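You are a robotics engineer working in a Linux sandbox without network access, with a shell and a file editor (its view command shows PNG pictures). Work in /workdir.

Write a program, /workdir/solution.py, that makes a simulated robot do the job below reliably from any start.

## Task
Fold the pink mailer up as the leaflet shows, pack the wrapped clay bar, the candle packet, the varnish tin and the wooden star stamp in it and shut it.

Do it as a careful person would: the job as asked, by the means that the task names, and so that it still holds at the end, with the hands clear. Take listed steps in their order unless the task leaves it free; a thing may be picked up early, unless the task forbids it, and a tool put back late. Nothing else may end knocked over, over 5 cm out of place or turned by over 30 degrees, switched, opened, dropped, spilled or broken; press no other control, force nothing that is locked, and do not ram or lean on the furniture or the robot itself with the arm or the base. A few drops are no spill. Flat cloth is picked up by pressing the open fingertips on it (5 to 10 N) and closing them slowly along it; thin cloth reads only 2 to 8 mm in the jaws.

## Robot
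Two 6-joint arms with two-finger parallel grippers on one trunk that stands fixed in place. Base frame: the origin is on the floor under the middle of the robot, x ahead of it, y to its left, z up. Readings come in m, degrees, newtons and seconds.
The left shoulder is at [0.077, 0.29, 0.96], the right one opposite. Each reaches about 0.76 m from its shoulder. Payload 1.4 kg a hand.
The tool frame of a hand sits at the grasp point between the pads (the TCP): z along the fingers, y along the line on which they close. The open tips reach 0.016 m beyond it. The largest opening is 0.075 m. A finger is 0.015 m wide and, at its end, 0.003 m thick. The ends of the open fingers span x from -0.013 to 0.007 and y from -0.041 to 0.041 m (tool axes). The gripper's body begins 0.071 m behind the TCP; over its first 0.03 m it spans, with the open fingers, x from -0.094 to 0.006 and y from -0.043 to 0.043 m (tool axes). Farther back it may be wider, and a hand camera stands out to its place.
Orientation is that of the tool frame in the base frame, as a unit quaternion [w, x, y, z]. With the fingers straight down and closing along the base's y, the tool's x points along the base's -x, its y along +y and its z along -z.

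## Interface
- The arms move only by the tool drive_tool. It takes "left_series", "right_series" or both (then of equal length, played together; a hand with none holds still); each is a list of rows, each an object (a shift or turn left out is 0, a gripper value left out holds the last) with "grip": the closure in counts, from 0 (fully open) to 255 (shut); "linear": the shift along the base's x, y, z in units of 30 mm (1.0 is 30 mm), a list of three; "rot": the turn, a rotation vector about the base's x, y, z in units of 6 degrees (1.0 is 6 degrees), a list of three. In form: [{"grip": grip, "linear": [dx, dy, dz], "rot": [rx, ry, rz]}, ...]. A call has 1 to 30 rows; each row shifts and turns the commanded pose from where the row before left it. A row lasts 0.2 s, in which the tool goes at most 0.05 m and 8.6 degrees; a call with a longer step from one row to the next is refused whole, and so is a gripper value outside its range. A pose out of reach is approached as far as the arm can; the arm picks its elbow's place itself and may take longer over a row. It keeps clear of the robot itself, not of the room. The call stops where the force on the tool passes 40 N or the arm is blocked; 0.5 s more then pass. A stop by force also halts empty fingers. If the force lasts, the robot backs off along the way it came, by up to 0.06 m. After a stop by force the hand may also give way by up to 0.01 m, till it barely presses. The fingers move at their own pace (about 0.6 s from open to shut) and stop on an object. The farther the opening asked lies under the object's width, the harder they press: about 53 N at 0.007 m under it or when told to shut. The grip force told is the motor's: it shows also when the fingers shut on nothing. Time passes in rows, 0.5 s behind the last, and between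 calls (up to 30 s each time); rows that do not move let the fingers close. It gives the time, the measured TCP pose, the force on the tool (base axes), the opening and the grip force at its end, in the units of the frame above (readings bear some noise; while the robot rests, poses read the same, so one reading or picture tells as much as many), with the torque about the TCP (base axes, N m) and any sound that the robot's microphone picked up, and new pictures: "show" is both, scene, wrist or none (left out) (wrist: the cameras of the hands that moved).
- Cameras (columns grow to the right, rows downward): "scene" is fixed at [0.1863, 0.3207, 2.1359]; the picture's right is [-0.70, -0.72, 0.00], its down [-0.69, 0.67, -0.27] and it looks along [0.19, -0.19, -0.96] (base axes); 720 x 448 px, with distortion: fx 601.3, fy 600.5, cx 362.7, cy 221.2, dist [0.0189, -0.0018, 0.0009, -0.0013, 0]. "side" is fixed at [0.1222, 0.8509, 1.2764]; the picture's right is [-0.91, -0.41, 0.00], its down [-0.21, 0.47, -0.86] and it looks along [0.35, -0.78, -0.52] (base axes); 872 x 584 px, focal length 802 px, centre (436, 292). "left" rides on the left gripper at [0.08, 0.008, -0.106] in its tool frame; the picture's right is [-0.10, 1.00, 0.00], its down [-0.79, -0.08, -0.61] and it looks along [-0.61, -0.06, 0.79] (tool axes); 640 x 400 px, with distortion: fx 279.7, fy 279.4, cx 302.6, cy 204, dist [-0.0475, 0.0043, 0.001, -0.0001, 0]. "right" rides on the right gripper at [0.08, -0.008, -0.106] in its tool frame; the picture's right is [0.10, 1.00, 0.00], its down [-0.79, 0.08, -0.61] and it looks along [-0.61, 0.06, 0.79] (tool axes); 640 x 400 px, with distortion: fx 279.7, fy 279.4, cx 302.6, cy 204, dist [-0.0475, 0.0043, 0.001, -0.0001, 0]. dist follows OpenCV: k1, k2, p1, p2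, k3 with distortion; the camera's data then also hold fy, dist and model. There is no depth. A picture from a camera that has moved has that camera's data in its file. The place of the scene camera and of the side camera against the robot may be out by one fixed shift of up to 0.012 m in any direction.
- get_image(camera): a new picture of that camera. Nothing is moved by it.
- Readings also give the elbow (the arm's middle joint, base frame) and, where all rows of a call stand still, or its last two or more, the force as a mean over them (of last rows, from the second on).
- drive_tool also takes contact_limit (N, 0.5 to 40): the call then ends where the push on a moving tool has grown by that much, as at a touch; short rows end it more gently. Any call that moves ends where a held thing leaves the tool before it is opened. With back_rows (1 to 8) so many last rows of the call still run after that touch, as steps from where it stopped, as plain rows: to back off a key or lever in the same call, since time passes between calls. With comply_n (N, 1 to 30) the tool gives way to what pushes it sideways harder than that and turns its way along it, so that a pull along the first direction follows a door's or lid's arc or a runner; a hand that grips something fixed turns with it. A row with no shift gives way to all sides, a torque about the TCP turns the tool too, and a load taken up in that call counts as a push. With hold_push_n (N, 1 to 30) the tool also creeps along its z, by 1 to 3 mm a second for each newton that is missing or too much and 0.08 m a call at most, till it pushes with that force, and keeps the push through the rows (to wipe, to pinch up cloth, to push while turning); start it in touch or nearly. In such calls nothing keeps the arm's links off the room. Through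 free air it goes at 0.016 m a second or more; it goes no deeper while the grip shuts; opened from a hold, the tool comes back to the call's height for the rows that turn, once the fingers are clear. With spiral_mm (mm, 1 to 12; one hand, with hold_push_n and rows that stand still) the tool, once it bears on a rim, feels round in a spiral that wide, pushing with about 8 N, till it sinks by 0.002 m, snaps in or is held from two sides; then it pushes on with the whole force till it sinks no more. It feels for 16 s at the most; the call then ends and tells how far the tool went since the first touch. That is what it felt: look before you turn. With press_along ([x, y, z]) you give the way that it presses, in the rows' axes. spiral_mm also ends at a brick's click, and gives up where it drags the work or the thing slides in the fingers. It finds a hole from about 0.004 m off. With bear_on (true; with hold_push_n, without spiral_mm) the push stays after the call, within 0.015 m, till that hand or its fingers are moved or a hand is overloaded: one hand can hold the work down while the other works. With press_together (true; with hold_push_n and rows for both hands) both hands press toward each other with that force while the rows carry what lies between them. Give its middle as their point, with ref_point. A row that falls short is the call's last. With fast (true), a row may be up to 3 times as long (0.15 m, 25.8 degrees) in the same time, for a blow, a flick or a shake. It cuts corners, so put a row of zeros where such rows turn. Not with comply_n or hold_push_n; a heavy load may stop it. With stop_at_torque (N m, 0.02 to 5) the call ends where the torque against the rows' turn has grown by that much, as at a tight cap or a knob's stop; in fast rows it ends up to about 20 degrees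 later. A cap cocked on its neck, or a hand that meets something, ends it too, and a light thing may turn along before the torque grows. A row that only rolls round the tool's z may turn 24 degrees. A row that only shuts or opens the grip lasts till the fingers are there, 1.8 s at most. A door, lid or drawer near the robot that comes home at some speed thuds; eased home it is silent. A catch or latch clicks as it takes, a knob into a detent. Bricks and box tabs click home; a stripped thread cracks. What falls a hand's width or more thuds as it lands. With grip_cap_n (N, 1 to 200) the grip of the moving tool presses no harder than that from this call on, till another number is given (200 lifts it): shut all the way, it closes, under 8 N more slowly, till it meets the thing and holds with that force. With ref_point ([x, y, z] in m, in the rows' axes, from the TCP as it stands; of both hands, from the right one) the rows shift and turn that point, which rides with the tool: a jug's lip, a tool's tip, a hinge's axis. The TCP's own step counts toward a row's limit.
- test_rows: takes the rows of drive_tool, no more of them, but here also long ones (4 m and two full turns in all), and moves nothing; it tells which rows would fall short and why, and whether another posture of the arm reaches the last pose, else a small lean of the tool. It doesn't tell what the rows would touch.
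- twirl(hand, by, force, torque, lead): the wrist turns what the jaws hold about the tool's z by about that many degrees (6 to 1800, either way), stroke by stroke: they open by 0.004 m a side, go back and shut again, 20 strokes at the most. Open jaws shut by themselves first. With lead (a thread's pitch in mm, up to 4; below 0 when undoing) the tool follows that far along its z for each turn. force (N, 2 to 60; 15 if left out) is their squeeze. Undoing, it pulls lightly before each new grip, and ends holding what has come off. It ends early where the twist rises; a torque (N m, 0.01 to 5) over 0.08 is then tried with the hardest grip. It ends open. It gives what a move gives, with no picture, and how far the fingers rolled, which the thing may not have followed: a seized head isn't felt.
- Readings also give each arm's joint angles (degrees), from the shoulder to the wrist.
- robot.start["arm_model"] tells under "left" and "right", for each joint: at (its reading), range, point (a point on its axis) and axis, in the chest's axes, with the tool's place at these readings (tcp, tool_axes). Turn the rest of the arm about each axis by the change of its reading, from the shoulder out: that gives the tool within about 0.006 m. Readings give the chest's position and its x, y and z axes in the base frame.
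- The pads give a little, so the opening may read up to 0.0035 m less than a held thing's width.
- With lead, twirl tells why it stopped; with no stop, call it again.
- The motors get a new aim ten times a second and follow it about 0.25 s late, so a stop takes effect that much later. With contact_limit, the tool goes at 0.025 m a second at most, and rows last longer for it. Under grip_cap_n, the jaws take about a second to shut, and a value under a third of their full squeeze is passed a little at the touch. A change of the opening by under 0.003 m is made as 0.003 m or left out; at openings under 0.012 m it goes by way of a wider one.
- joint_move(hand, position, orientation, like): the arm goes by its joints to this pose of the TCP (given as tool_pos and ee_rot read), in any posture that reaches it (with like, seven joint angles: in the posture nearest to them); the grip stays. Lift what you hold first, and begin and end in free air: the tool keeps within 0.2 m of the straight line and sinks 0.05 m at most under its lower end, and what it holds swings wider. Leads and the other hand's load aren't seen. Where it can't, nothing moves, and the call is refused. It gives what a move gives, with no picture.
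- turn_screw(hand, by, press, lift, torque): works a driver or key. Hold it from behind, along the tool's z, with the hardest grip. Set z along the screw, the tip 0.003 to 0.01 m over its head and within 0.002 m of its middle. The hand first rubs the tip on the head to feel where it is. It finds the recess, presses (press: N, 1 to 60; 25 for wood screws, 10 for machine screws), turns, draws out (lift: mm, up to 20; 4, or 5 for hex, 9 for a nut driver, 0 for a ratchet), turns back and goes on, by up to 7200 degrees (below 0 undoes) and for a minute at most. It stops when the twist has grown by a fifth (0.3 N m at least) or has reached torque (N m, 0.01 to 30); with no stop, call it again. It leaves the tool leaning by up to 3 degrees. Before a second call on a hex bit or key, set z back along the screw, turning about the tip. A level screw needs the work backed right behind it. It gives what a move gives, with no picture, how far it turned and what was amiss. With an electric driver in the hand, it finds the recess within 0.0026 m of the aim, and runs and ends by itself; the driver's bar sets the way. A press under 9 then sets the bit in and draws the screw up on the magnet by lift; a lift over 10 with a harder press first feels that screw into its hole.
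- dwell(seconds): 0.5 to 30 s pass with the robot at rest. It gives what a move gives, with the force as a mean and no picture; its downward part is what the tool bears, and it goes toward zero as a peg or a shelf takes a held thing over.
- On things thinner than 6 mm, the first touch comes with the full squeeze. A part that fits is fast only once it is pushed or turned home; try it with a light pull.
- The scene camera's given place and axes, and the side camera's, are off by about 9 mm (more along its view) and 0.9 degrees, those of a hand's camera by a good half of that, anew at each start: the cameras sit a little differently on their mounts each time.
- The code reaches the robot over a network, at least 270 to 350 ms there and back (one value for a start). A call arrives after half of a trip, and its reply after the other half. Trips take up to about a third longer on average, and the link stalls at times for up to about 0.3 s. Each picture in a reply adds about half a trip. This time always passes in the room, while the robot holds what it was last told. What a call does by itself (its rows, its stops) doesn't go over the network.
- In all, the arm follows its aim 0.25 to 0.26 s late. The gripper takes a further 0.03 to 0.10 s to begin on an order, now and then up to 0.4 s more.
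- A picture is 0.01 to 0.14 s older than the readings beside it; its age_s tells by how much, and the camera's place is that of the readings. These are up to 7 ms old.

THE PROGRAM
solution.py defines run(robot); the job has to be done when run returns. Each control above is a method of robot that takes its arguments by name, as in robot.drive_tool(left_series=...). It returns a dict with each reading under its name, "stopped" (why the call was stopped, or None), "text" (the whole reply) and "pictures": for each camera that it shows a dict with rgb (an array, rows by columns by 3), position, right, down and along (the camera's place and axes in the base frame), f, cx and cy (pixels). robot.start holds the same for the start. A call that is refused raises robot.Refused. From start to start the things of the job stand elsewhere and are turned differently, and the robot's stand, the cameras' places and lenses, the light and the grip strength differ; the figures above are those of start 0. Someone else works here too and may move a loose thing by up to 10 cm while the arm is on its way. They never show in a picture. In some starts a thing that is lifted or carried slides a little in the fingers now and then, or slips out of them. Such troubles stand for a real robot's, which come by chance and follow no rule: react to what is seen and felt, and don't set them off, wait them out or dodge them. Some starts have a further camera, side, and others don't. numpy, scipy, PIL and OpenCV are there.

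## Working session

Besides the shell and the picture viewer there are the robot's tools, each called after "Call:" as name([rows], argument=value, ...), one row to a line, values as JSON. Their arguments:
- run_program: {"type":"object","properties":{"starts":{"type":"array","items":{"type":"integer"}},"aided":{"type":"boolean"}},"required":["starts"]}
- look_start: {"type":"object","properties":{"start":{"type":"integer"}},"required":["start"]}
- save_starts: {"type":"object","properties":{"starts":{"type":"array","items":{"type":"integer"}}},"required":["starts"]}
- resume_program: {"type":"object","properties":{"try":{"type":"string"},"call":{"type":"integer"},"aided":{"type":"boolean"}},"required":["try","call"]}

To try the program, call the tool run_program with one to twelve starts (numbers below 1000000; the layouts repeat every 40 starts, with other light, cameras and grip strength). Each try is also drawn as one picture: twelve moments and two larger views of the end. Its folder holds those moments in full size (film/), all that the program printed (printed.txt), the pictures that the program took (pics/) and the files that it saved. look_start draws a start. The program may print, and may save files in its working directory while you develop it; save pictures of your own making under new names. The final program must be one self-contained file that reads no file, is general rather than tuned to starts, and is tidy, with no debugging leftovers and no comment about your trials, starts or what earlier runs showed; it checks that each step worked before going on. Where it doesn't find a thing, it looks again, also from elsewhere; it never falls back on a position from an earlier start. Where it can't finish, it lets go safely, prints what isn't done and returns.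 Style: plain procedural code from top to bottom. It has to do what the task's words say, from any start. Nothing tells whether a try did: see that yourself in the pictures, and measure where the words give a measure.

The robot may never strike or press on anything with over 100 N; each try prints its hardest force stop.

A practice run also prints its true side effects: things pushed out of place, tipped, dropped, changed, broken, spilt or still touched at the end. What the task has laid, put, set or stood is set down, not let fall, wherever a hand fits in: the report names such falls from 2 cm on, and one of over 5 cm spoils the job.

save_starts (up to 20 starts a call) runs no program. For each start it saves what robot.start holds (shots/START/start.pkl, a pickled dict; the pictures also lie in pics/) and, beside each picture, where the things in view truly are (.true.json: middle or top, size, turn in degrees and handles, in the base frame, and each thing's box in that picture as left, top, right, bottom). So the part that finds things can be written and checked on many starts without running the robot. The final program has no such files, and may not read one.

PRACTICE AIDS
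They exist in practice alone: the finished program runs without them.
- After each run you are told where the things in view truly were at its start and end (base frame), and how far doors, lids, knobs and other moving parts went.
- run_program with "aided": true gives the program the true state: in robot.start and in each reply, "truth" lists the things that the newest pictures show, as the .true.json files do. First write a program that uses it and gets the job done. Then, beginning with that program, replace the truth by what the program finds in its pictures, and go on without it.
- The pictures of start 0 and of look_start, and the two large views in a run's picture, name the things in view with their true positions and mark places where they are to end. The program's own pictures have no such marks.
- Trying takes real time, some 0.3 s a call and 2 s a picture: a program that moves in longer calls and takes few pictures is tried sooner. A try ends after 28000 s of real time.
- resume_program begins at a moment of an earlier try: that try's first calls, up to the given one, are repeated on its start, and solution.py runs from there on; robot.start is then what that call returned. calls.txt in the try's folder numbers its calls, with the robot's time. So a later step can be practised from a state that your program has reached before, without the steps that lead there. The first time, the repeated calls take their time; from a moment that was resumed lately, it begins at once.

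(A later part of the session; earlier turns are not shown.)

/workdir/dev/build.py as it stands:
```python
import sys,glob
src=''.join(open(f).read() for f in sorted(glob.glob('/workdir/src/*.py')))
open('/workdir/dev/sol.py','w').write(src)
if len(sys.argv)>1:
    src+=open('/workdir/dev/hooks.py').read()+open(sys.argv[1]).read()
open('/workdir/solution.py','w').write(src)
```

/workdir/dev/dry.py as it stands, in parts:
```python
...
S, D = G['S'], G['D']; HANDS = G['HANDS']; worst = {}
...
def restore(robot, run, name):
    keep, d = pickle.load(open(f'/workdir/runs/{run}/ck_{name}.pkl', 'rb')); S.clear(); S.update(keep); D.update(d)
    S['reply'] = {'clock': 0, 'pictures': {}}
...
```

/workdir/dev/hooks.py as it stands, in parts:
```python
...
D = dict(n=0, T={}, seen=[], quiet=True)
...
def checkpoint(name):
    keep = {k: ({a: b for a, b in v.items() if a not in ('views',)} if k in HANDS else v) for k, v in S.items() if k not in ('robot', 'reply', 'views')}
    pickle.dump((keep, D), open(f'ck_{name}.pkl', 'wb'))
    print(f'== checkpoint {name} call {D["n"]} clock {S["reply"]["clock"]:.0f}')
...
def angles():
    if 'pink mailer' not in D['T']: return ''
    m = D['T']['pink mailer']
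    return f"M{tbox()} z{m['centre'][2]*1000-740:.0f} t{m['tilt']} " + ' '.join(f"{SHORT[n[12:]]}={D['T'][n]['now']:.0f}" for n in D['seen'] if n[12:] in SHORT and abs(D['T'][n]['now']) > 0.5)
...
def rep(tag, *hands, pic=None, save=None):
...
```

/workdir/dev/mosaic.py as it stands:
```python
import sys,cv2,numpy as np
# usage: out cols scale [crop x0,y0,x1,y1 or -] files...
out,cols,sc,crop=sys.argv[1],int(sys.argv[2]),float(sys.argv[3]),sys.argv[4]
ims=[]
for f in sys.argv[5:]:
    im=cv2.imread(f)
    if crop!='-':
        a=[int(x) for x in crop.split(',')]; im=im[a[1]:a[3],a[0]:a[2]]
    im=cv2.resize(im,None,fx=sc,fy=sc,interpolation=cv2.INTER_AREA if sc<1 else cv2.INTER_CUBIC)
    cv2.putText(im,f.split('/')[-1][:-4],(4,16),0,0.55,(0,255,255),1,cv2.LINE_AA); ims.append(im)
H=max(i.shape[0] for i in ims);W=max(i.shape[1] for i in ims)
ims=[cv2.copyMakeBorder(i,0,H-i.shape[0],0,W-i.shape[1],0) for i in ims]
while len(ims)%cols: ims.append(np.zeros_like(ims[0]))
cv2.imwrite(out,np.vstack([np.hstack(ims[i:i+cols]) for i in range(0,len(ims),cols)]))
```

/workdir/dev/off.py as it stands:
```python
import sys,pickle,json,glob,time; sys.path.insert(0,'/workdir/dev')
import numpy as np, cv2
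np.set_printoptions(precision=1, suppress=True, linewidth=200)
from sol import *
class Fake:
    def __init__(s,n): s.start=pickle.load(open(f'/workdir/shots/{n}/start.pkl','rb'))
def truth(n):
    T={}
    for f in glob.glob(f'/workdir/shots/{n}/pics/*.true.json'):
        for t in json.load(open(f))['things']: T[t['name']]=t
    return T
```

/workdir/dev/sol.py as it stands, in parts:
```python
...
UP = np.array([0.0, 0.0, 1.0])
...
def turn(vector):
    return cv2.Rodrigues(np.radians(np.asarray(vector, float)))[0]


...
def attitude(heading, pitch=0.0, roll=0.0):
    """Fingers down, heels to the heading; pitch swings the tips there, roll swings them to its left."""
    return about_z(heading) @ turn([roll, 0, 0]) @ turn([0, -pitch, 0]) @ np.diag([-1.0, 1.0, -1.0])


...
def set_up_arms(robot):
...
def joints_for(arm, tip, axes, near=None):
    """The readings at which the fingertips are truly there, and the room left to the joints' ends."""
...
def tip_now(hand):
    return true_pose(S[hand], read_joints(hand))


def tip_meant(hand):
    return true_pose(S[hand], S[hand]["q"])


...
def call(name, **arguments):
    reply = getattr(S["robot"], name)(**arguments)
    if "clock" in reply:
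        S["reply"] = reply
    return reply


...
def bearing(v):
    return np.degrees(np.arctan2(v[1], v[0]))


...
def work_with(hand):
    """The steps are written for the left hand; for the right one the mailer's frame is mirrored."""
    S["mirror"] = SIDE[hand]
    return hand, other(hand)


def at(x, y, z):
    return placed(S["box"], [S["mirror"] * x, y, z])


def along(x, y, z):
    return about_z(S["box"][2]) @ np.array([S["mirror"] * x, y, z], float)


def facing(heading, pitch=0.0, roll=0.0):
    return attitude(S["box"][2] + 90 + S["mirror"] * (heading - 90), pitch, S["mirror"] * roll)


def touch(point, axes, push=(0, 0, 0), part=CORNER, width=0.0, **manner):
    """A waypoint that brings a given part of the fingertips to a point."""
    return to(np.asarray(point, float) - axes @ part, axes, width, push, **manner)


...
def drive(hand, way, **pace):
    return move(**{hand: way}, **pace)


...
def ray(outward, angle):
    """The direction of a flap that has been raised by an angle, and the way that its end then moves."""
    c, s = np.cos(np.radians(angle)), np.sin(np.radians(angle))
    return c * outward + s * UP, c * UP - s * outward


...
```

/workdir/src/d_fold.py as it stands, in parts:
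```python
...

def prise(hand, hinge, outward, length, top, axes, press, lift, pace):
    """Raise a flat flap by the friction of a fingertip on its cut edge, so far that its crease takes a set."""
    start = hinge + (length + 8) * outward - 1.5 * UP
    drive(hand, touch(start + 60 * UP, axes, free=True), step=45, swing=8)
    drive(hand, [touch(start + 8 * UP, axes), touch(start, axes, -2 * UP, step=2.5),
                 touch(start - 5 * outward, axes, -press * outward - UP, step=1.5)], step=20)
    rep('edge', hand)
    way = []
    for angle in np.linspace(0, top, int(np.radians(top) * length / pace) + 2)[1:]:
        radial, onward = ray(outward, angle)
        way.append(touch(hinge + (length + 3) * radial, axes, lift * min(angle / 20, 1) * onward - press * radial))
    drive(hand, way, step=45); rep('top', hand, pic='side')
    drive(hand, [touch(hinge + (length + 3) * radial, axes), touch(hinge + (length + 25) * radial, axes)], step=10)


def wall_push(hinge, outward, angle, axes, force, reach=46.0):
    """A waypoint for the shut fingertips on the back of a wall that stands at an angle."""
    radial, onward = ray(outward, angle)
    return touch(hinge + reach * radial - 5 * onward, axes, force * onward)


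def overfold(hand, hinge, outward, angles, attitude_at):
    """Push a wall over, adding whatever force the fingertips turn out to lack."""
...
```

Call:
resume_program(try="027_start13", call=57, aided=true)

```text
start 13: the program ran to its end; ended at 137 s after 7 calls; force stops 0; side effects: kit box is still touched; picture: runs/028_start13/film.png
truly, at the start (base frame, m): pink mailer middle [0.466, -0.103, 0.741], turned -84.0 degrees; wrapped clay bar middle [0.591, 0.197, 0.749], turned 14.0 degrees; pink mailer inside top [0.47, -0.103, 0.743], turned -84.0 degrees; candle packet middle [0.428, 0.214, 0.749], turned 76.0 degrees; varnish tin middle [0.506, -0.365, 0.749], turned 58.0 degrees; wooden star stamp middle [0.551, -0.446, 0.749], turned -12.0 degrees; pink mailer right front ear middle [0.393, -0.226, 0.741], turned to -0.0 degrees (shut 90.0, open 0.0); pink mailer front wall middle [0.381, -0.112, 0.741], turned to 0.0 degrees (shut 90.0, open 0.0); pink mailer right outer wall middle [0.478, -0.225, 0.741], turned to -0.0 degrees (shut 90.0, open 0.0); pink mailer right wall top middle [0.482, -0.258, 0.741], turned to 0.0 degrees (shut 90.0, open 0.0); pink mailer right inner wall middle [0.485, -0.29, 0.741], turned to 0.0 degrees (shut 90.0, open 0.0); pink mailer left front ear middle [0.37, 0.003, 0.741], turned to -0.0 degrees (shut 90.0, open 0.0); pink mailer right back ear middle [0.562, -0.209, 0.741], turned to 0.0 degrees (shut 90.0, open 0.0); pink mailer left wall top middle [0.45, 0.052, 0.741], turned to 0.0 degrees (shut 90.0, open 0.0); pink mailer left outer wall middle [0.454, 0.019, 0.741], turned to -0.0 degrees (shut 90.0, open 0.0); pink mailer left inner wall middle [0.447, 0.084, 0.741], turned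 to 0.0 degrees (shut 90.0, open 0.0)
truly, at the end (base frame, m): pink mailer middle [0.481, -0.065, 0.741], turned -1.0 degrees; wrapped clay bar middle [0.586, 0.223, 0.749], turned -13.0 degrees; pink mailer inside top [0.481, -0.061, 0.743], turned -1.0 degrees; candle packet middle [0.407, 0.221, 0.749], turned 54.0 degrees; varnish tin middle [0.506, -0.365, 0.749], turned 58.0 degrees; wooden star stamp middle [0.551, -0.446, 0.749], turned -12.0 degrees; pink mailer front wall middle [0.479, -0.151, 0.742], turned to 0.0 degrees (shut 90.0, open 0.0); pink mailer right front ear middle [0.594, -0.152, 0.742], turned to 0.0 degrees (shut 90.0, open 0.0); pink mailer right outer wall middle [0.604, -0.067, 0.741], turned to 0.0 degrees (shut 90.0, open 0.0); pink mailer back wall middle [0.483, 0.021, 0.742], turned to 0.1 degrees (shut 90.0, open 0.0); pink mailer right wall top middle [0.637, -0.068, 0.742], turned to -0.1 degrees (shut 90.0, open 0.0); pink mailer right back ear middle [0.598, 0.017, 0.742], turned to 0.2 degrees (shut 90.0, open 0.0); pink mailer left front ear middle [0.364, -0.147, 0.742], turned to 0.2 degrees (shut 90.0, open 0.0); pink mailer left outer wall middle [0.358, -0.062, 0.742], turned to 0.0 degrees (shut 90.0, open 0.0); pink mailer right inner wall middle [0.669, -0.069, 0.742], turned to 0.1 degrees (shut 90.0, open 0.0); pink mailer left wall top middle [0.325, -0.062, 0.742], turned to -0.0 degrees (shut 90.0, open 0.0)
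truly, parts that move: pink mailer right front ear turns from 90 (shut) to 0 (open) degrees: -0 at the start, -0 to -0 on the way, 0 at the end; pink mailer front wall turns from 90 (shut) to 0 (open) degrees: 0 at the start, 0 to 0 on the way, 0 at the end; pink mailer right outer wall turns from 90 (shut) to 0 (open) degrees: -0 at the start, -0 to -0 on the way, 0 at the end; pink mailer right wall top turns from 90 (shut) to 0 (open) degrees: 0 at the start, -0.1 to 0 on the way, -0.1 at the end; pink mailer right inner wall turns from 90 (shut) to 0 (open) degrees: 0 at the start, 0 to 0.1 on the way, 0.1 at the end; pink mailer left front ear turns from 90 (shut) to 0 (open) degrees: -0 at the start, -0 to 0.2 on the way, 0.2 at the end; pink mailer right back ear turns from 90 (shut) to 0 (open) degrees: 0 at the start, 0 to 0.2 on the way, 0.2 at the end; pink mailer left wall top turns from 90 (shut) to 0 (open) degrees: 0 at the start, 0 to 0 on the way, -0 at the end
```

```bash
cd /workdir; cat runs/028*/out.txt
```

```text
[59] edge |l [ -0.4 283.3   1.1] e[-5.7  2.4 -1.3] F[  3  -6 -12] R[-4  6  7] w0 | 
[61] top |l [  2.1 151.4 191.8] e[ -3.3 -10.7 -10. ] F[-1 -1 -2] R[-2  1  0] w0 | M[481. -65.  -1.] z1 t0 
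[64]  | M[481. -65.  -1.] z1 t0 
== checkpoint prised call 64 clock 136
```

```bash
cd /workdir; export OMP_NUM_THREADS=1 OPENBLAS_NUM_THREADS=1; cat > dev/e3.py <<'E'
def run(robot):
    restore(robot,'027_start13','hold')
    hand, holder = work_with('left')
    hinge, outward, length = at(0,56.5,1.5), along(0,1,0), 221
    for pitch,lean,press,gap,dz,down in ((25,7,4,8,0,1.5),(25,7,4,11,-2,1.5),(25,7,4,8,2,1.5),(15,2,4,8,0,1.5),(25,15,4,8,0,1.5),(25,7,6,8,0,3)):
        axes=facing(0,pitch,-lean); back=along(-1,0,0)
        edge = hinge + (length + 3) * outward + (dz-1.5) * UP
        start = edge + (gap-3)*outward - 25*back
        drive(hand, [touch(start + 30 * UP, axes, free=True),touch(start + 8 * UP, axes), touch(start, axes, -down * UP, step=2.5),
                 touch(edge, axes, -press * outward - down*UP + 1.5*back, step=4)], step=30)
        rep(f'edge {pitch,lean,press,gap,dz,down}', hand)
        way = [touch(edge + UP, axes, -press*outward, step=0.5)]
        for angle in (4,9,14):
            radial, onward = ray(outward, angle)
            way.append(touch(hinge + (length + 3) * radial, axes, 0.5 * min(angle / 20, 1) * onward - press * radial))
        drive(hand, way, step=25, show='wrist'); c0=S['reply']['clock']; rep('  top '+angles()[28:], hand)
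        if DRY if 'DRY' in globals() else False: continue
        while tip_now(hand)[0] @ outward - tip_meant(hand)[0] @ outward > -7 and S['reply']['clock']<c0+12: call('dwell',seconds=1)
        print('  held', S['reply']['clock']-c0)
        drive(hand, touch(hinge + (length + 25) * radial, axes), step=15)
E
python3 dev/build.py dev/e3.py; python3 dev/dry.py
```

```text
rows 122
```

Call:
resume_program(try="027_start13", call=57, aided=true)

```text
start 13: the program ran to its end; ended at 235 s after 53 calls; force stops 0; side effects: kit box is still touched; picture: runs/029_start13/film.png
truly, at the start (base frame, m): pink mailer middle [0.466, -0.103, 0.741], turned -84.0 degrees; wrapped clay bar middle [0.591, 0.197, 0.749], turned 14.0 degrees; pink mailer inside top [0.47, -0.103, 0.743], turned -84.0 degrees; candle packet middle [0.428, 0.214, 0.749], turned 76.0 degrees; varnish tin middle [0.506, -0.365, 0.749], turned 58.0 degrees; wooden star stamp middle [0.551, -0.446, 0.749], turned -12.0 degrees; pink mailer right front ear middle [0.393, -0.226, 0.741], turned to -0.0 degrees (shut 90.0, open 0.0); pink mailer front wall middle [0.381, -0.112, 0.741], turned to 0.0 degrees (shut 90.0, open 0.0); pink mailer right outer wall middle [0.478, -0.225, 0.741], turned to -0.0 degrees (shut 90.0, open 0.0); pink mailer right wall top middle [0.482, -0.258, 0.741], turned to 0.0 degrees (shut 90.0, open 0.0); pink mailer right inner wall middle [0.485, -0.29, 0.741], turned to 0.0 degrees (shut 90.0, open 0.0); pink mailer left front ear middle [0.37, 0.003, 0.741], turned to -0.0 degrees (shut 90.0, open 0.0); pink mailer right back ear middle [0.562, -0.209, 0.741], turned to 0.0 degrees (shut 90.0, open 0.0); pink mailer left wall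 top middle [0.45, 0.052, 0.741], turned to 0.0 degrees (shut 90.0, open 0.0); pink mailer left outer wall middle [0.454, 0.019, 0.741], turned to -0.0 degrees (shut 90.0, open 0.0); pink mailer left inner wall middle [0.447, 0.084, 0.741], turned to 0.0 degrees (shut 90.0, open 0.0)
truly, at the end (base frame, m): pink mailer middle [0.479, -0.068, 0.741], turned 0.0 degrees; wrapped clay bar middle [0.586, 0.223, 0.749], turned -13.0 degrees; pink mailer inside top [0.479, -0.064, 0.743], turned 0.0 degrees; candle packet middle [0.403, 0.223, 0.749], turned 50.0 degrees; varnish tin middle [0.506, -0.365, 0.749], turned 58.0 degrees; wooden star stamp middle [0.551, -0.446, 0.749], turned -12.0 degrees; pink mailer front wall middle [0.48, -0.154, 0.742], turned to 0.3 degrees (shut 90.0, open 0.0); pink mailer tuck flap middle [0.477, 0.183, 0.743], turned to 0.9 degrees (shut 90.0, open 0.0); pink mailer right front ear middle [0.595, -0.152, 0.742], turned to 0.1 degrees (shut 90.0, open 0.0); pink mailer right outer wall middle [0.602, -0.067, 0.742], turned to 0.2 degrees (shut 90.0, open 0.0); pink mailer back wall middle [0.478, 0.018, 0.741], turned to -0.0 degrees (shut 90.0, open 0.0); pink mailer right wall top middle [0.635, -0.067, 0.742], turned to -0.1 degrees (shut 90.0, open 0.0); pink mailer lid middle [0.478, 0.102, 0.742], turned to 0.5 degrees (shut 90.0, open 0.0); pink mailer right back ear middle [0.593, 0.018, 0.742], turned to 0.2 degrees (shut 90.0, open 0.0); pink mailer left front ear middle [0.365, -0.154, 0.742], turned to 0.2 degrees (shut 90.0, open 0.0); pink mailer left outer wall middle [0.356, -0.069, 0.742], turned to 0.0 degrees (shut 90.0, open 0.0)
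truly, parts that move: pink mailer right front ear turns from 90 (shut) to 0 (open) degrees: -0 at the start, -0 to 0.2 on the way, 0.1 at the end; pink mailer front wall turns from 90 (shut) to 0 (open) degrees: 0 at the start, 0 to 0.3 on the way, 0.3 at the end; pink mailer right outer wall turns from 90 (shut) to 0 (open) degrees: -0 at the start, -0 to 0.2 on the way, 0.2 at the end; pink mailer right wall top turns from 90 (shut) to 0 (open) degrees: 0 at the start, -0.1 to 0 on the way, -0.1 at the end; pink mailer right inner wall turns from 90 (shut) to 0 (open) degrees: 0 at the start, 0 to 0.1 on the way, 0.1 at the end; pink mailer left front ear turns from 90 (shut) to 0 (open) degrees: -0 at the start, -0 to 0.2 on the way, 0.2 at the end; pink mailer right back ear turns from 90 (shut) to 0 (open) degrees: 0 at the start, 0 to 0.3 on the way, 0.2 at the end; pink mailer left wall top turns from 90 (shut) to 0 (open) degrees: 0 at the start, 0 to 0 on the way, 0 at the end
```

```bash
cd /workdir; cat runs/029*/out.txt
```

```text
[58] edge (25, 7, 4, 8, 0, 1.5) |l [  4.2 280.1   1. ] e[-1.1 -0.7 -1.5] F[-1 -4 -3] R[ 3  3 -1] w0 | 
[59]   top  LID=8 B=8 |l [  4.8 272.3  58.1] e[-0.5 -1.9 -0. ] F[-2 -4  3] R[0 3 0] w0 | 
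  held 13.300000000000011
[68] edge (25, 7, 4, 11, -2, 1.5) |l [  6.1 279.7   1.1] e[ 0.9 -1.1  0.7] F[-1 -4 -3] R[3 2 0] w0 | 
[69]   top  LID=8 B=9 |l [  7.  271.1  60. ] e[ 1.7 -3.   1.9] F[-2 -4  3] R[-1  3 -1] w0 | 
  held 13.099999999999994
[78] edge (25, 7, 4, 8, 2, 1.5) |l [  3.8 279.    2.6] e[-1.5 -1.8 -1.9] F[-1 -4 -3] R[ 4  2 -1] w0 | 
[79]   top  LID=8 B=9 |l [  4.4 270.7  58.3] e[-0.9 -3.5  0.1] F[-2 -4  3] R[ 0  3 -1] w0 | 
  held 13.099999999999994
[88] edge (15, 2, 4, 8, 0, 1.5) |l [ 11.2 279.    0.3] e[ 5.5 -1.6 -1.2] F[-2 -4 -2] R[ 5  3 -2] w0 | 
[89]   top  LID=9 B=9 |l [ 12.1 270.   58.2] e[ 6.4 -4.   1. ] F[-2 -3  4] R[ 0  3 -1] w0 | 
  held 13.199999999999989
[98] edge (25, 15, 4, 8, 0, 1.5) |l [  0.7 278.3   1.2] e[-4.6 -2.8 -1.2] F[-1 -4 -3] R[3 3 0] w0 | 
[99]   top  |l [  6.4 262.3  61.8] e[  1.1 -12.2   3.8] F[-1 -1  2] R[ 0 -1  0] w0 | 
  held 0.0
[101] edge (25, 7, 6, 8, 0, 3) |l [  6.6 277.5   1.1] e[ 1.3 -3.4 -1.4] F[-1 -6 -4] R[5 4 0] w0 | 
[102]   top  LID=9 B=9 |l [  6.9 268.9  60.3] e[ 1.6 -5.3  2.1] F[-2 -5  2] R[ 0  4 -1] w0 | 
  held 13.200000000000017
```

```bash
cd /workdir; export OMP_NUM_THREADS=1 OPENBLAS_NUM_THREADS=1
python3 - <<'E'
s=open('src/d_fold.py').read()
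a=s.index("def prise"); b=s.index("def wall_push")
s=s[:a]+'''def prise(hand, hinge, outward, length, top, pitch, press, lift):
    """Raise a flat flap by the friction of a fingertip on its cut edge, so far that its crease takes a set."""
    inward = np.cross(outward, UP)
    inward *= np.sign(inward[0])
    upright = attitude(bearing(inward), pitch)

    def axes(angle):
        return turn(np.cross(outward, UP) * max(-3.0, angle * 0.9 - 10)) @ upright
    edge = hinge + (length + 3) * outward - 2 * UP
    start = edge + 7 * outward + 25 * inward
    drive(hand, touch(start + 50 * UP, axes(0), free=True), step=45, swing=8)
    drive(hand, [touch(start + 8 * UP, axes(0)), touch(start, axes(0), -1.5 * UP, step=2.5),
                 touch(edge, axes(0), -press * outward - 1.5 * UP - 1.5 * inward, step=4)], step=20)
    rep('edge', hand)
    way = [touch(edge + 1.5 * UP, axes(0), -press * outward, step=0.7)]
    for angle in np.linspace(0, top, int(top / 6) + 1)[1:]:
        radial, onward = ray(outward, angle)
        way.append(touch(hinge + (length + 3) * radial, axes(angle), lift * min(angle / 25, 1) * onward - press * radial, step=length / 12))
    drive(hand, way); rep('top', hand, pic='side')
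    drive(hand, [touch(hinge + (length + 3) * radial, axes(top)), touch(hinge + (length + 25) * radial, axes(top))], step=10)


'''+s[b:]
open('src/d_fold.py','w').write(s)
E
cat > dev/e3.py <<'E'
def run(robot):
    restore(robot,'027_start13','hold')
    worker, holder = work_with('left')
    hinge, out = at(-20,56.5,1.5), along(0,1,0)
    prise(worker, hinge, out, 221, 60, 25, 4, 0.6)
    rep('',pic='scene side',save='P')
    low=facing(0,15,-60)
    drive(worker,[touch(at(-20,290,200),facing(0,20,-20)),touch(at(-20,290,40),low)],step=40)
    checkpoint('prised')
    for p in [(262,16),(200,16),(150,16),(110,16),(92,24)]:
        drive(worker,touch(at(-20,*p),low,along(0,-2 if p[0]<160 else 0,0)),step=15); rep(p,worker,pic='side',save=f'p{p[0]}')
    overfold(worker,hinge,out,[70,90,110,125,135,135],lambda a: facing(0,15,-np.interp(a,[65,95,135],[58,35,25])))
    rep('',worker,pic='scene side',save='Q')
    checkpoint('back')
E
python3 dev/build.py dev/e3.py; python3 dev/dry.py
```

```text
FAIL GiveUp('a pose that the job needs is out of reach') ['run:862', 'prise:762', 'drive:693', 'move:238', '<genexpr>:238', 'leg_length:224', 'plan_leg:219']
rows 17
```

```bash
cd /workdir; export OMP_NUM_THREADS=1 OPENBLAS_NUM_THREADS=1; cat > dev/t13.py <<'E'
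from off import *
r=Fake(13); set_up_arms(r); arm=S['left']
for X in (400,480):
 for ang in (0,20,40,50,60):
  o=[]
  for p in (15,25,35,45):
    tip=np.array([X-20,-80+56+224*np.cos(np.radians(ang)),741+224*np.sin(np.radians(ang))])
    q,room=joints_for(arm,tip,attitude(0,p,-max(-3,ang*.9-10))); o.append(f'{p}:{room:.0f}')
  print(X,ang,o,q)
print(turn(np.cross([0,1,0],UP)*30)@attitude(0,0), attitude(0,0,30))
E
cd dev; python3 t13.py
```

```text
400 0 ['15:40', '25:29', '35:19', '45:10'] [ 26.   24.4 153.2 -40.1 110.1  17.2]
400 20 ['15:43', '25:32', '35:21', '45:11'] [ 22.3   1.4 152.3 -19.7 100.3  21.5]
400 40 ['15:46', '25:35', '35:24', '45:15'] [ 20.3 -10.7 148.4  -9.6  87.4  32.5]
400 50 ['15:47', '25:36', '35:25', '45:16'] [ 21.7 -12.7 146.9 -10.   83.3  40. ]
400 60 ['15:46', '25:35', '35:25', '45:17'] [ 24.4 -12.5 146.4 -14.4  81.1  48.5]
480 0 ['15:63', '25:49', '35:38', '45:28'] [ 19.7  31.9 135.4 -31.6 105.9  12.3]
480 20 ['15:55', '25:51', '35:39', '45:28'] [ 16.8  15.4 134.9 -17.   96.4  17.5]
480 40 ['15:50', '25:54', '35:42', '45:31'] [ 15.2   6.2 132.  -10.   83.5  29.2]
480 50 ['15:52', '25:55', '35:43', '45:32'] [ 16.3   4.4 131.  -10.8  79.   36.8]
480 60 ['15:51', '25:54', '35:42', '45:32'] [ 18.5   4.3 130.7 -15.   76.   45.3]
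[[-1.   0.   0. ]
 [ 0.   0.9  0.5]
 [ 0.   0.5 -0.9]] [[-1.   0.   0. ]
 [ 0.   0.9  0.5]
 [ 0.   0.5 -0.9]]
```

```bash
cd /workdir; export OMP_NUM_THREADS=1 OPENBLAS_NUM_THREADS=1; python3 - <<'E'
s=open('src/d_fold.py').read()
s=s.replace("    upright = attitude(bearing(inward), pitch)\n","").replace("@ upright","@ attitude(bearing(inward), pitch + angle * length / 600)")
open('src/d_fold.py','w').write(s)
E
python3 dev/build.py dev/e3.py; python3 dev/dry.py
```

```text
rows 113
```

Call:
resume_program(try="027_start13", call=57, aided=true)

```text
start 13: the program ran to its end; ended at 173 s after 33 calls; force stops 0; side effects: kit box is still touched; picture: runs/030_start13/film.png
truly, at the start (base frame, m): pink mailer middle [0.466, -0.103, 0.741], turned -84.0 degrees; wrapped clay bar middle [0.591, 0.197, 0.749], turned 14.0 degrees; pink mailer inside top [0.47, -0.103, 0.743], turned -84.0 degrees; candle packet middle [0.428, 0.214, 0.749], turned 76.0 degrees; varnish tin middle [0.506, -0.365, 0.749], turned 58.0 degrees; wooden star stamp middle [0.551, -0.446, 0.749], turned -12.0 degrees; pink mailer right front ear middle [0.393, -0.226, 0.741], turned to -0.0 degrees (shut 90.0, open 0.0); pink mailer front wall middle [0.381, -0.112, 0.741], turned to 0.0 degrees (shut 90.0, open 0.0); pink mailer right outer wall middle [0.478, -0.225, 0.741], turned to -0.0 degrees (shut 90.0, open 0.0); pink mailer right wall top middle [0.482, -0.258, 0.741], turned to 0.0 degrees (shut 90.0, open 0.0); pink mailer right inner wall middle [0.485, -0.29, 0.741], turned to 0.0 degrees (shut 90.0, open 0.0); pink mailer left front ear middle [0.37, 0.003, 0.741], turned to -0.0 degrees (shut 90.0, open 0.0); pink mailer right back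 ear middle [0.562, -0.209, 0.741], turned to 0.0 degrees (shut 90.0, open 0.0); pink mailer left wall top middle [0.45, 0.052, 0.741], turned to 0.0 degrees (shut 90.0, open 0.0); pink mailer left outer wall middle [0.454, 0.019, 0.741], turned to -0.0 degrees (shut 90.0, open 0.0); pink mailer left inner wall middle [0.447, 0.084, 0.741], turned to 0.0 degrees (shut 90.0, open 0.0)
truly, at the end (base frame, m): pink mailer middle [0.48, -0.066, 0.741], turned -1.0 degrees; wrapped clay bar middle [0.586, 0.223, 0.749], turned -13.0 degrees; pink mailer inside top [0.48, -0.062, 0.743], turned -1.0 degrees; candle packet middle [0.405, 0.222, 0.749], turned 52.0 degrees; varnish tin middle [0.506, -0.365, 0.749], turned 58.0 degrees; wooden star stamp middle [0.551, -0.446, 0.749], turned -12.0 degrees; pink mailer back wall middle [0.481, 0.02, 0.741], turned to -0.0 degrees (shut 90.0, open 0.0); pink mailer front wall middle [0.48, -0.151, 0.742], turned to 0.1 degrees (shut 90.0, open 0.0); pink mailer lid middle [0.482, 0.105, 0.742], turned to 0.4 degrees (shut 90.0, open 0.0); pink mailer right front ear middle [0.594, -0.152, 0.742], turned to 0.0 degrees (shut 90.0, open 0.0); pink mailer right outer wall middle [0.603, -0.067, 0.742], turned to 0.0 degrees (shut 90.0, open 0.0); pink mailer left back ear middle [0.366, 0.02, 0.742], turned to 0.2 degrees (shut 90.0, open 0.0); pink mailer left lid wing middle [0.378, 0.107, 0.742], turned to 0.0 degrees (shut 90.0, open 0.0); pink mailer right wall top middle [0.636, -0.067, 0.742], turned to -0.1 degrees (shut 90.0, open 0.0); pink mailer right back ear middle [0.596, 0.018, 0.742], turned to 0.1 degrees (shut 90.0, open 0.0); pink mailer left outer wall middle [0.357, -0.064, 0.742], turned to 0.0 degrees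 (shut 90.0, open 0.0)
truly, parts that move: pink mailer right front ear turns from 90 (shut) to 0 (open) degrees: -0 at the start, -0 to -0 on the way, 0 at the end; pink mailer front wall turns from 90 (shut) to 0 (open) degrees: 0 at the start, 0 to 0.1 on the way, 0.1 at the end; pink mailer right outer wall turns from 90 (shut) to 0 (open) degrees: -0 at the start, -0 to -0 on the way, 0 at the end; pink mailer right wall top turns from 90 (shut) to 0 (open) degrees: 0 at the start, -0.1 to 0 on the way, -0.1 at the end; pink mailer right inner wall turns from 90 (shut) to 0 (open) degrees: 0 at the start, 0 to 0.1 on the way, 0.1 at the end; pink mailer left front ear turns from 90 (shut) to 0 (open) degrees: -0 at the start, -0 to 0.2 on the way, 0.2 at the end; pink mailer right back ear turns from 90 (shut) to 0 (open) degrees: 0 at the start, 0 to 0.2 on the way, 0.1 at the end; pink mailer left wall top turns from 90 (shut) to 0 (open) degrees: 0 at the start, 0 to 0 on the way, -0 at the end
```

```bash
cd /workdir; cat runs/030*/out.txt; cd runs/030*/; python3 ../../dev/mosaic.py ../../tmp/a.png 3 0.55 - P_side.png p262_side.png p150_side.png p92_side.png Q_side.png Q_scene.png
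```

```text
[59] edge |l [-13.2 279.4   1.6] e[ 1.5 -1.3 -0.4] F[-1 -5 -2] R[4 3 0] w0 | 
[61] top |l [-19.3 147.1 177.7] e[ -3.3 -18.4 -21. ] F[-3  0  3] R[-1  3  0] w0 | M[480. -66.  -1.] z1 t0 
[64]  | M[480. -66.  -1.] z1 t0 
== checkpoint prised call 65 clock 144
[67] (262, 16) |l [-18.2 265.1  16.1] e[-3.9  1.8 -0.6] F[ 3 -2 -1] R[0 0 0] w0 | M[480. -66.  -1.] z1 t0 
[69] (200, 16) |l [-17.8 202.9  16.2] e[-3.5  1.5 -0.5] F[ 3 -2  0] R[ 2  0 -2] w0 | M[480. -66.  -1.] z1 t0 
[71] (150, 16) |l [-18.4 147.2  19.4] e[-4.1 -4.1  2.7] F[ 2 -2  0] R[ 1  0 -1] w0 | M[480. -66.  -1.] z1 t0 
[73] (110, 16) |l [-19.9 107.8  18.5] e[-5.6 -3.6  1.8] F[ 2 -3 -1] R[-2  1  1] w0 | M[480. -66.  -1.] z1 t0 
[75] (92, 24) |l [-18.   88.7  28. ] e[-3.7 -4.7  3.3] F[ 2 -2  0] R[ 0  0 -1] w0 | M[480. -66.  -1.] z1 t0 
[77] 70 [ 0.4  1.7 -1.6] |l [-16.8  57.5  68.2] e[ -2.5 -20.7  24.4] F[ 0 -1 -2] R[ 0  0 -2] w0 | M[480. -66.  -1.] z1 t0 
[79] 90 [ 0.8  3.5 -1.6] |l [-19.9  44.2  55.1] e[ -5.6 -18.3   6.5] F[ 0 -1 -3] R[-1  0 -1] w0 | M[480. -66.  -1.] z1 t0 
[81] 110 [ 0.9  4.7 -0.2] |l [-22.1  38.8  37.6] e[ -7.8  -7.5 -10.1] F[ 0 -1 -2] R[-2  1  0] w0 | M[480. -66.  -1.] z1 t0 
[83] 125 [1.  5.2 1.6] |l [-23.4  37.3  24.9] e[ -9.1   2.3 -18.4] F[ 0 -1 -3] R[-3  1  0] w0 | M[480. -66.  -1.] z1 t0 
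[85] 135 [0.9 5.4 3.5] |l [-21.4  35.4  19.5] e[ -7.    7.2 -19.4] F[ 0 -1 -3] R[-3  1  1] w0 | M[480. -66.  -1.] z1 t0 
[87] 135 [0.6 5.6 5.1] |l [-17.8  33.4  23.3] e[ -3.5   5.2 -15.6] F[ 0 -1 -2] R[-3  1  0] w0 | M[480. -66.  -1.] z1 t0 
[90]  |l [-18.4  85.6  34.6] e[-4.1  2.5 -6.4] F[1 0 3] R[0 0 1] w0 | M[480. -66.  -1.] z1 t0 
== checkpoint back call 90 clock 172
```

View /workdir/tmp/a.png

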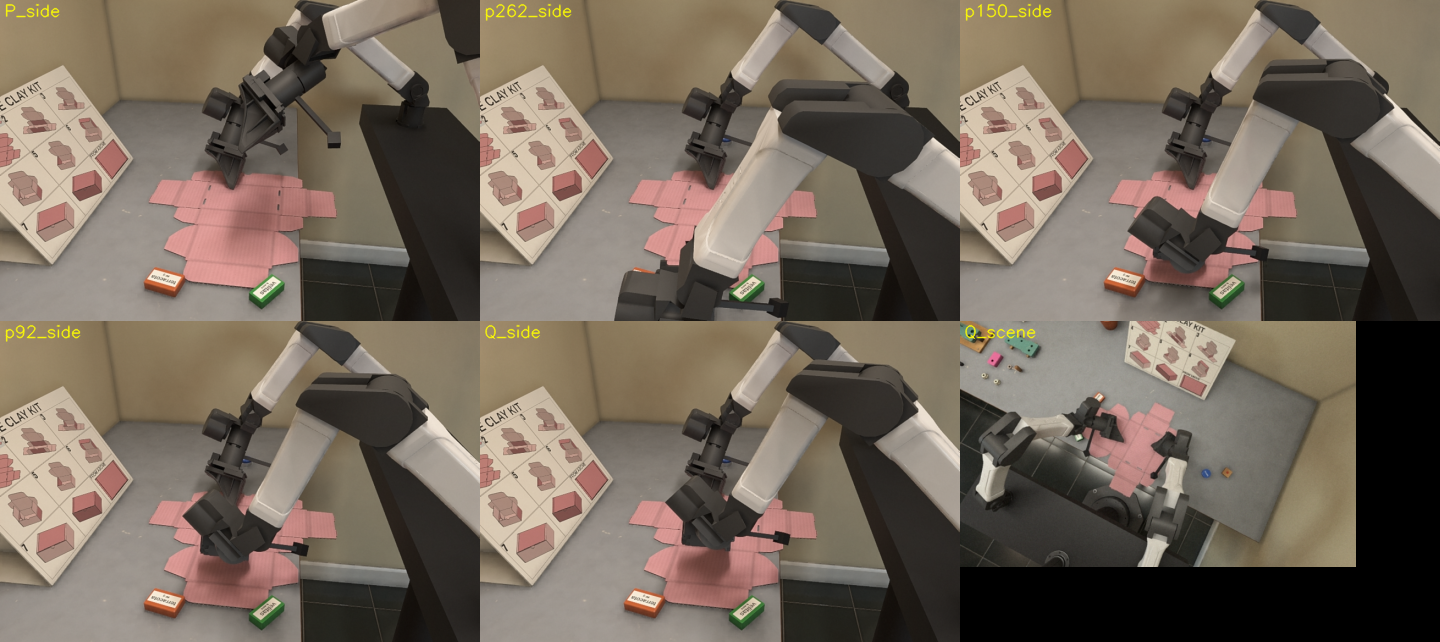

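```bash
cd /workdir; export OMP_NUM_THREADS=1 OPENBLAS_NUM_THREADS=1; cat > dev/e3.py <<'E'
def run(robot):
    restore(robot,'027_start13','hold')
    hand, holder = work_with('left')
    hinge, outward, length = at(-20,56.5,1.5), along(0,1,0), 221
    n=0
    for pitch,lean,press,rate,lift in ((25,3,4,0.0,0.5),(25,3,4,0.9,0.5),(15,-8,3,1.0,0.3)):
        axes=lambda a: facing(0,pitch+a*0.3,-lean+rate*a); back=along(-1,0,0)
        edge = hinge + (length + 3) * outward -2 * UP
        start = edge + 7*outward - 25*back
        drive(hand, [touch(start + 30 * UP, axes(0), free=True),touch(start + 8 * UP, axes(0)), touch(start, axes(0), -1.5 * UP, step=2.5),
                 touch(edge, axes(0), -press * outward - 1.5*UP + 1.5*back, step=4)], step=30)
        rep(f'edge {pitch,lean,press,rate}', hand)
        drive(hand,touch(edge + 1.5*UP, axes(0), -press*outward, step=0.7))
        for angle in (4,10,14,18,22,27,33,40,48):
            radial, onward = ray(outward, angle)
            drive(hand,touch(hinge + (length + 3) * radial, axes(angle), lift * min(angle / 25, 1) * onward - press * radial),step=12,show='wrist'); rep(f'  {angle} '+angles()[28:], hand)
            cv2.imwrite(f'w{n:02d}_{angle}.png',S['reply']['pictures'][hand]['rgb'][:,:,::-1]); n+=1
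            if (tip_now(hand)[0] - tip_meant(hand)[0]) @ radial < -9: break
        drive(hand, touch(hinge + (length + 25) * radial, axes(angle)), step=15); rep('',pic='scene')
        if D['T']['pink mailer back wall']['now']>2: break
E
python3 dev/build.py dev/e3.py
```

```text
(no output)
```

Call:
resume_program(try="027_start13", call=57, aided=true)

```text
start 13: the program ran to its end; ended at 168 s after 26 calls; force stops 0; side effects: kit box is still touched; picture: runs/031_start13/film.png
truly, at the start (base frame, m): pink mailer middle [0.466, -0.103, 0.741], turned -84.0 degrees; wrapped clay bar middle [0.591, 0.197, 0.749], turned 14.0 degrees; pink mailer inside top [0.47, -0.103, 0.743], turned -84.0 degrees; candle packet middle [0.428, 0.214, 0.749], turned 76.0 degrees; varnish tin middle [0.506, -0.365, 0.749], turned 58.0 degrees; wooden star stamp middle [0.551, -0.446, 0.749], turned -12.0 degrees; pink mailer right front ear middle [0.393, -0.226, 0.741], turned to -0.0 degrees (shut 90.0, open 0.0); pink mailer front wall middle [0.381, -0.112, 0.741], turned to 0.0 degrees (shut 90.0, open 0.0); pink mailer right outer wall middle [0.478, -0.225, 0.741], turned to -0.0 degrees (shut 90.0, open 0.0); pink mailer right wall top middle [0.482, -0.258, 0.741], turned to 0.0 degrees (shut 90.0, open 0.0); pink mailer right inner wall middle [0.485, -0.29, 0.741], turned to 0.0 degrees (shut 90.0, open 0.0); pink mailer left front ear middle [0.37, 0.003, 0.741], turned to -0.0 degrees (shut 90.0, open 0.0); pink mailer right back ear middle [0.562, -0.209, 0.741], turned to 0.0 degrees (shut 90.0, open 0.0); pink mailer left wall top middle [0.45, 0.052, 0.741], turned to 0.0 degrees (shut 90.0, open 0.0); pink mailer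 left outer wall middle [0.454, 0.019, 0.741], turned to -0.0 degrees (shut 90.0, open 0.0); pink mailer left inner wall middle [0.447, 0.084, 0.741], turned to 0.0 degrees (shut 90.0, open 0.0)
truly, at the end (base frame, m): pink mailer middle [0.48, -0.068, 0.741], turned 0.0 degrees; wrapped clay bar middle [0.586, 0.223, 0.749], turned -13.0 degrees; pink mailer inside top [0.48, -0.064, 0.743], turned 0.0 degrees; candle packet middle [0.404, 0.223, 0.749], turned 51.0 degrees; varnish tin middle [0.506, -0.365, 0.749], turned 58.0 degrees; wooden star stamp middle [0.551, -0.446, 0.749], turned -12.0 degrees; pink mailer front wall middle [0.48, -0.153, 0.742], turned to 0.4 degrees (shut 90.0, open 0.0); pink mailer tuck flap middle [0.479, 0.184, 0.742], turned to 1.0 degrees (shut 90.0, open 0.0); pink mailer right front ear middle [0.595, -0.152, 0.742], turned to 0.4 degrees (shut 90.0, open 0.0); pink mailer right outer wall middle [0.603, -0.067, 0.742], turned to 0.3 degrees (shut 90.0, open 0.0); pink mailer back wall middle [0.479, 0.019, 0.742], turned to 0.3 degrees (shut 90.0, open 0.0); pink mailer right wall top middle [0.636, -0.067, 0.742], turned to -0.0 degrees (shut 90.0, open 0.0); pink mailer lid middle [0.479, 0.103, 0.742], turned to -0.5 degrees (shut 90.0, open 0.0); pink mailer right back ear middle [0.594, 0.017, 0.742], turned to 0.4 degrees (shut 90.0, open 0.0); pink mailer left front ear middle [0.365, -0.153, 0.742], turned to 0.3 degrees (shut 90.0, open 0.0); pink mailer left outer wall middle [0.357, -0.068, 0.742], turned to 0.2 degrees (shut 90.0, open 0.0)
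truly, parts that move: pink mailer right front ear turns from 90 (shut) to 0 (open) degrees: -0 at the start, -0 to 0.4 on the way, 0.4 at the end; pink mailer front wall turns from 90 (shut) to 0 (open) degrees: 0 at the start, 0 to 0.4 on the way, 0.4 at the end; pink mailer right outer wall turns from 90 (shut) to 0 (open) degrees: -0 at the start, -0 to 0.3 on the way, 0.3 at the end; pink mailer right wall top turns from 90 (shut) to 0 (open) degrees: 0 at the start, -0.1 to 0 on the way, -0 at the end; pink mailer right inner wall turns from 90 (shut) to 0 (open) degrees: 0 at the start, 0 to 0.1 on the way, 0.1 at the end; pink mailer left front ear turns from 90 (shut) to 0 (open) degrees: -0 at the start, -0 to 0.4 on the way, 0.3 at the end; pink mailer right back ear turns from 90 (shut) to 0 (open) degrees: 0 at the start, 0 to 0.4 on the way, 0.4 at the end; pink mailer left wall top turns from 90 (shut) to 0 (open) degrees: 0 at the start, 0 to 0 on the way, 0 at the end
```

```bash
cd /workdir; cat runs/031*/out.txt; cd runs/031*/; python3 ../../dev/mosaic.py ../../tmp/a.png 6 2.5 260,180,360,280 w*.png
```

```text
[58] edge (25, 3, 4, 0.0) |l [-15.7 277.7   1.8] e[-1.  -2.9 -0.2] F[-1 -4 -1] R[ 4  4 -1] w0 | 
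[60]   4 3 B=3 |l [-15.1 276.7  21.3] e[-0.4 -3.4  1.6] F[-1 -4  0] R[ 1  3 -1] w0 | 
[61]   10  LID=6 B=6 |l [-15.4 273.7  43.7] e[-0.5 -3.6  0.6] F[ 0 -4 -1] R[ 1  3 -1] w0 | 
[62]   14  LID=8 B=8 |l [-15.6 270.2  59.3] e[-0.7 -3.9  0.7] F[ 0 -4 -2] R[ 2  3 -1] w0 | 
[63]   18  LID=1 |l [-14.9 253.1  77.1] e[  0.  -16.6   3.4] F[-1 -1  0] R[ 2  0 -2] w0 | 
[65]  | M[480. -67.   0.] z1 t0 TK=1 LID=1
[66] edge (25, 3, 4, 0.9) |l [-14.8 277.6   1.5] e[-0.1 -3.1 -0.5] F[-1 -4 -2] R[ 3  3 -1] w0 | 
[68]   4  LID=3 B=3 |l [-14.4 276.4  21. ] e[ 0.3 -3.6  1.3] F[-1 -4  2] R[ 3  3 -1] w0 | 
[69]   10  LID=6 B=6 |l [-14.  272.6  43.4] e[ 0.8 -4.2  0.3] F[-4 -4 11] R[ 0  3 -2] w0 | 
[70]   14  LID=8 B=8 |l [-14.2 269.3  57.8] e[ 0.7 -4.1 -0.7] F[-3 -4  9] R[ 0  4 -2] w0 | 
[71]   18  LID=10 B=11 |l [-14.1 264.3  72.7] e[ 0.9 -4.6 -0.9] F[-3 -4  9] R[-1  3 -1] w0 | 
[72]   22  LID=12 B=13 |l [-14.5 258.9  86.5] e[ 0.5 -4.5 -1.9] F[-3 -4  8] R[ 0  4 -1] w0 | 
[73]   27  |l [-12.9 230.  104.4] e[  2.2 -24.9  -1.8] F[-2  0  5] R[-1  1 -1] w0 | 
[75]  | M[480. -67.   0.] z1 t0 
[76] edge (15, -8, 3, 1.0) |l [ -8.7 278.3   0.4] e[ 5.7 -2.  -0.6] F[-2 -4  2] R[3 1 1] w0 | 
[78]   4 3 B=3 |l [ -8.9 276.6  19.7] e[ 5.5 -3.   1. ] F[-2 -4  8] R[ 0  3 -1] w0 | 
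[79]   10  LID=6 B=6 |l [ -8.8 273.5  43.2] e[ 5.6 -3.1  1.1] F[-2 -4  7] R[ 0  2 -1] w0 | 
[80]   14  LID=8 B=8 |l [ -8.9 270.6  56.1] e[ 5.5 -2.6 -1.4] F[-2 -4  7] R[ 1  3 -1] w0 | 
[81]   18  |l [-12.3 251.   67.9] e[  2.2 -17.7  -4.6] F[-1 -1  6] R[ 0  0 -1] w0 | 
[83]  | M[480. -68.   0.] z1 t0 TK=1
```

View /workdir/tmp/a.png

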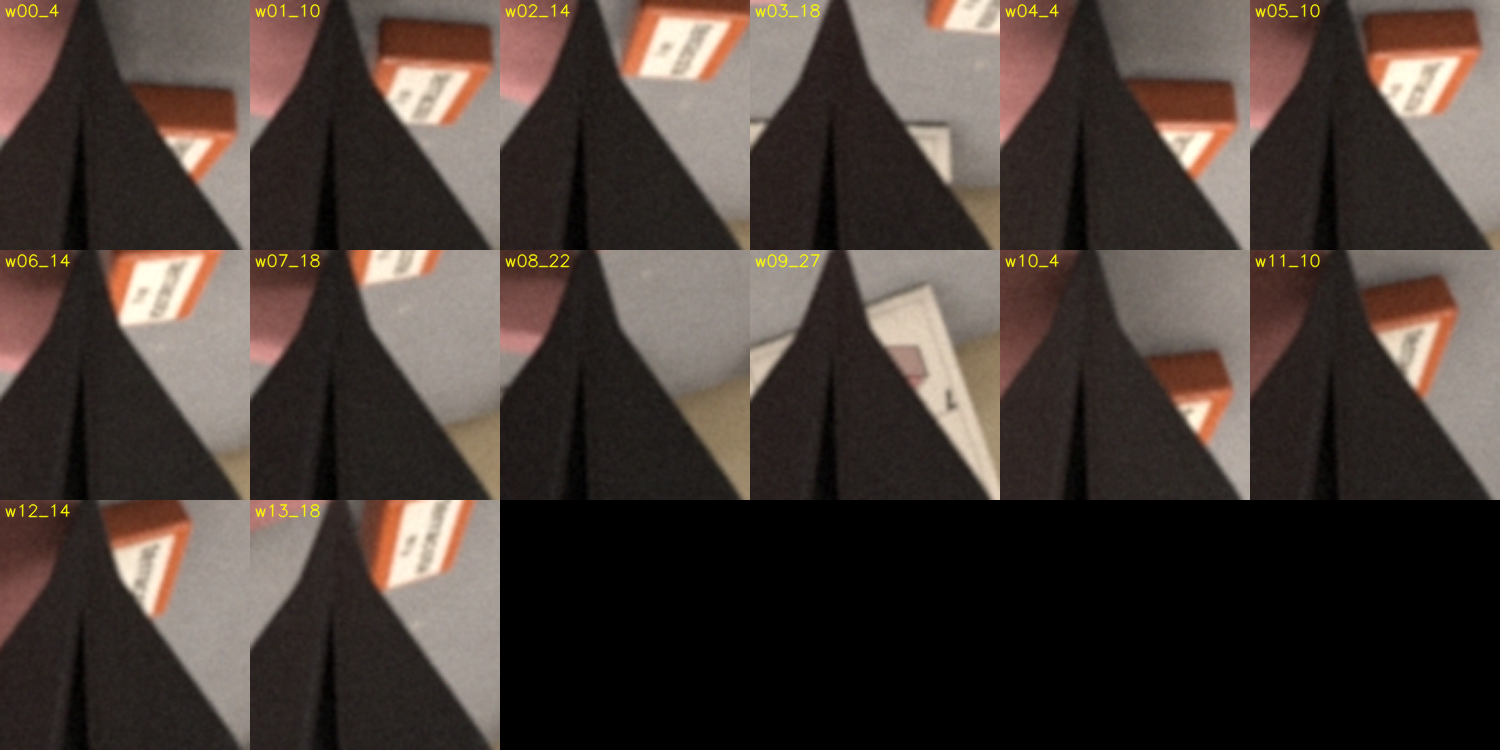

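```bash
cd /workdir/runs/031*/; python3 ../../dev/mosaic.py ../../tmp/a.png 6 4 265,140,325,200 w00* w02* w03* w04* w07* w08* w09* w10* w11* w12* w13*
```

```text
(no output)
```

View /workdir/tmp/a.png

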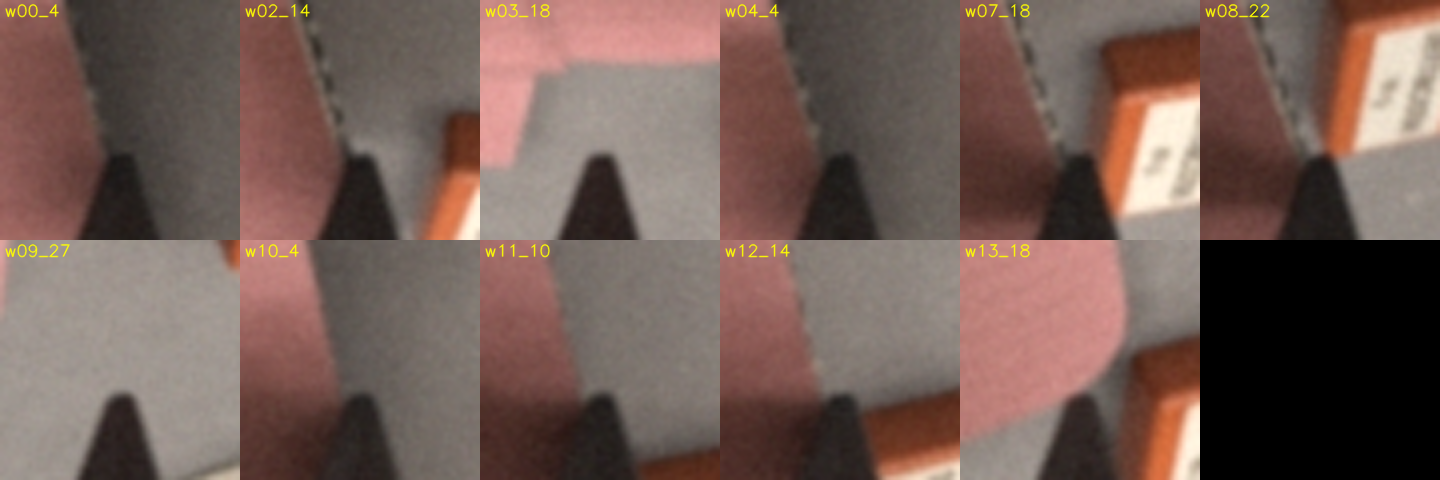

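```bash
cd /workdir; export OMP_NUM_THREADS=1 OPENBLAS_NUM_THREADS=1; cat > dev/e3.py <<'E'
def run(robot):
    restore(robot,'027_start13','hold')
    hand, holder = work_with('left')
    hinge, outward, length = at(-20,56.5,1.5), along(0,1,0), 221
    n=0
    for pitch,lean,press,rate,lift,w in ((22,9,4,0.9,0.5,40),(22,7,7,0.9,0.3,0),(22,9,7,0.9,0.3,40)):
        axes=lambda a: facing(0,pitch+a*0.35,-lean+rate*a); back=along(-1,0,0)
        part=np.array([6,w/2+2 if w else 0,0])
        T=lambda *a,**k: touch(*a,part=part,width=w,**k)
        edge = hinge + (length + 2) * outward -2 * UP
        start = edge + 7*outward - 25*back
        drive(hand, [T(start + 30 * UP, axes(0), free=True),T(start + 8 * UP, axes(0)), T(start, axes(0), -1.5 * UP, step=2.5),
                 T(edge, axes(0), -press * outward - 1.5*UP + 1.5*back, step=4)], step=30)
        rep(f'edge {pitch,lean,press,rate,w}', hand)
        drive(hand,T(edge + 1.5*UP, axes(0), -press*outward, step=0.7))
        for angle in (4,12,18,24,30,37,44,52):
            radial, onward = ray(outward, angle)
            drive(hand,T(hinge + (length + 2) * radial, axes(angle), lift * min(angle / 25, 1) * onward - press * radial),step=12,show='wrist'); rep(f'  {angle} '+angles()[28:], hand)
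            if (tip_now(hand)[0] - tip_meant(hand)[0]) @ radial < -12: break
        drive(hand, T(hinge + (length + 25) * radial, axes(angle)), step=15); rep('',pic='scene')
        if D['T']['pink mailer back wall']['now']>3: break
E
python3 dev/build.py dev/e3.py; python3 dev/dry.py
```

```text
rows 130
```

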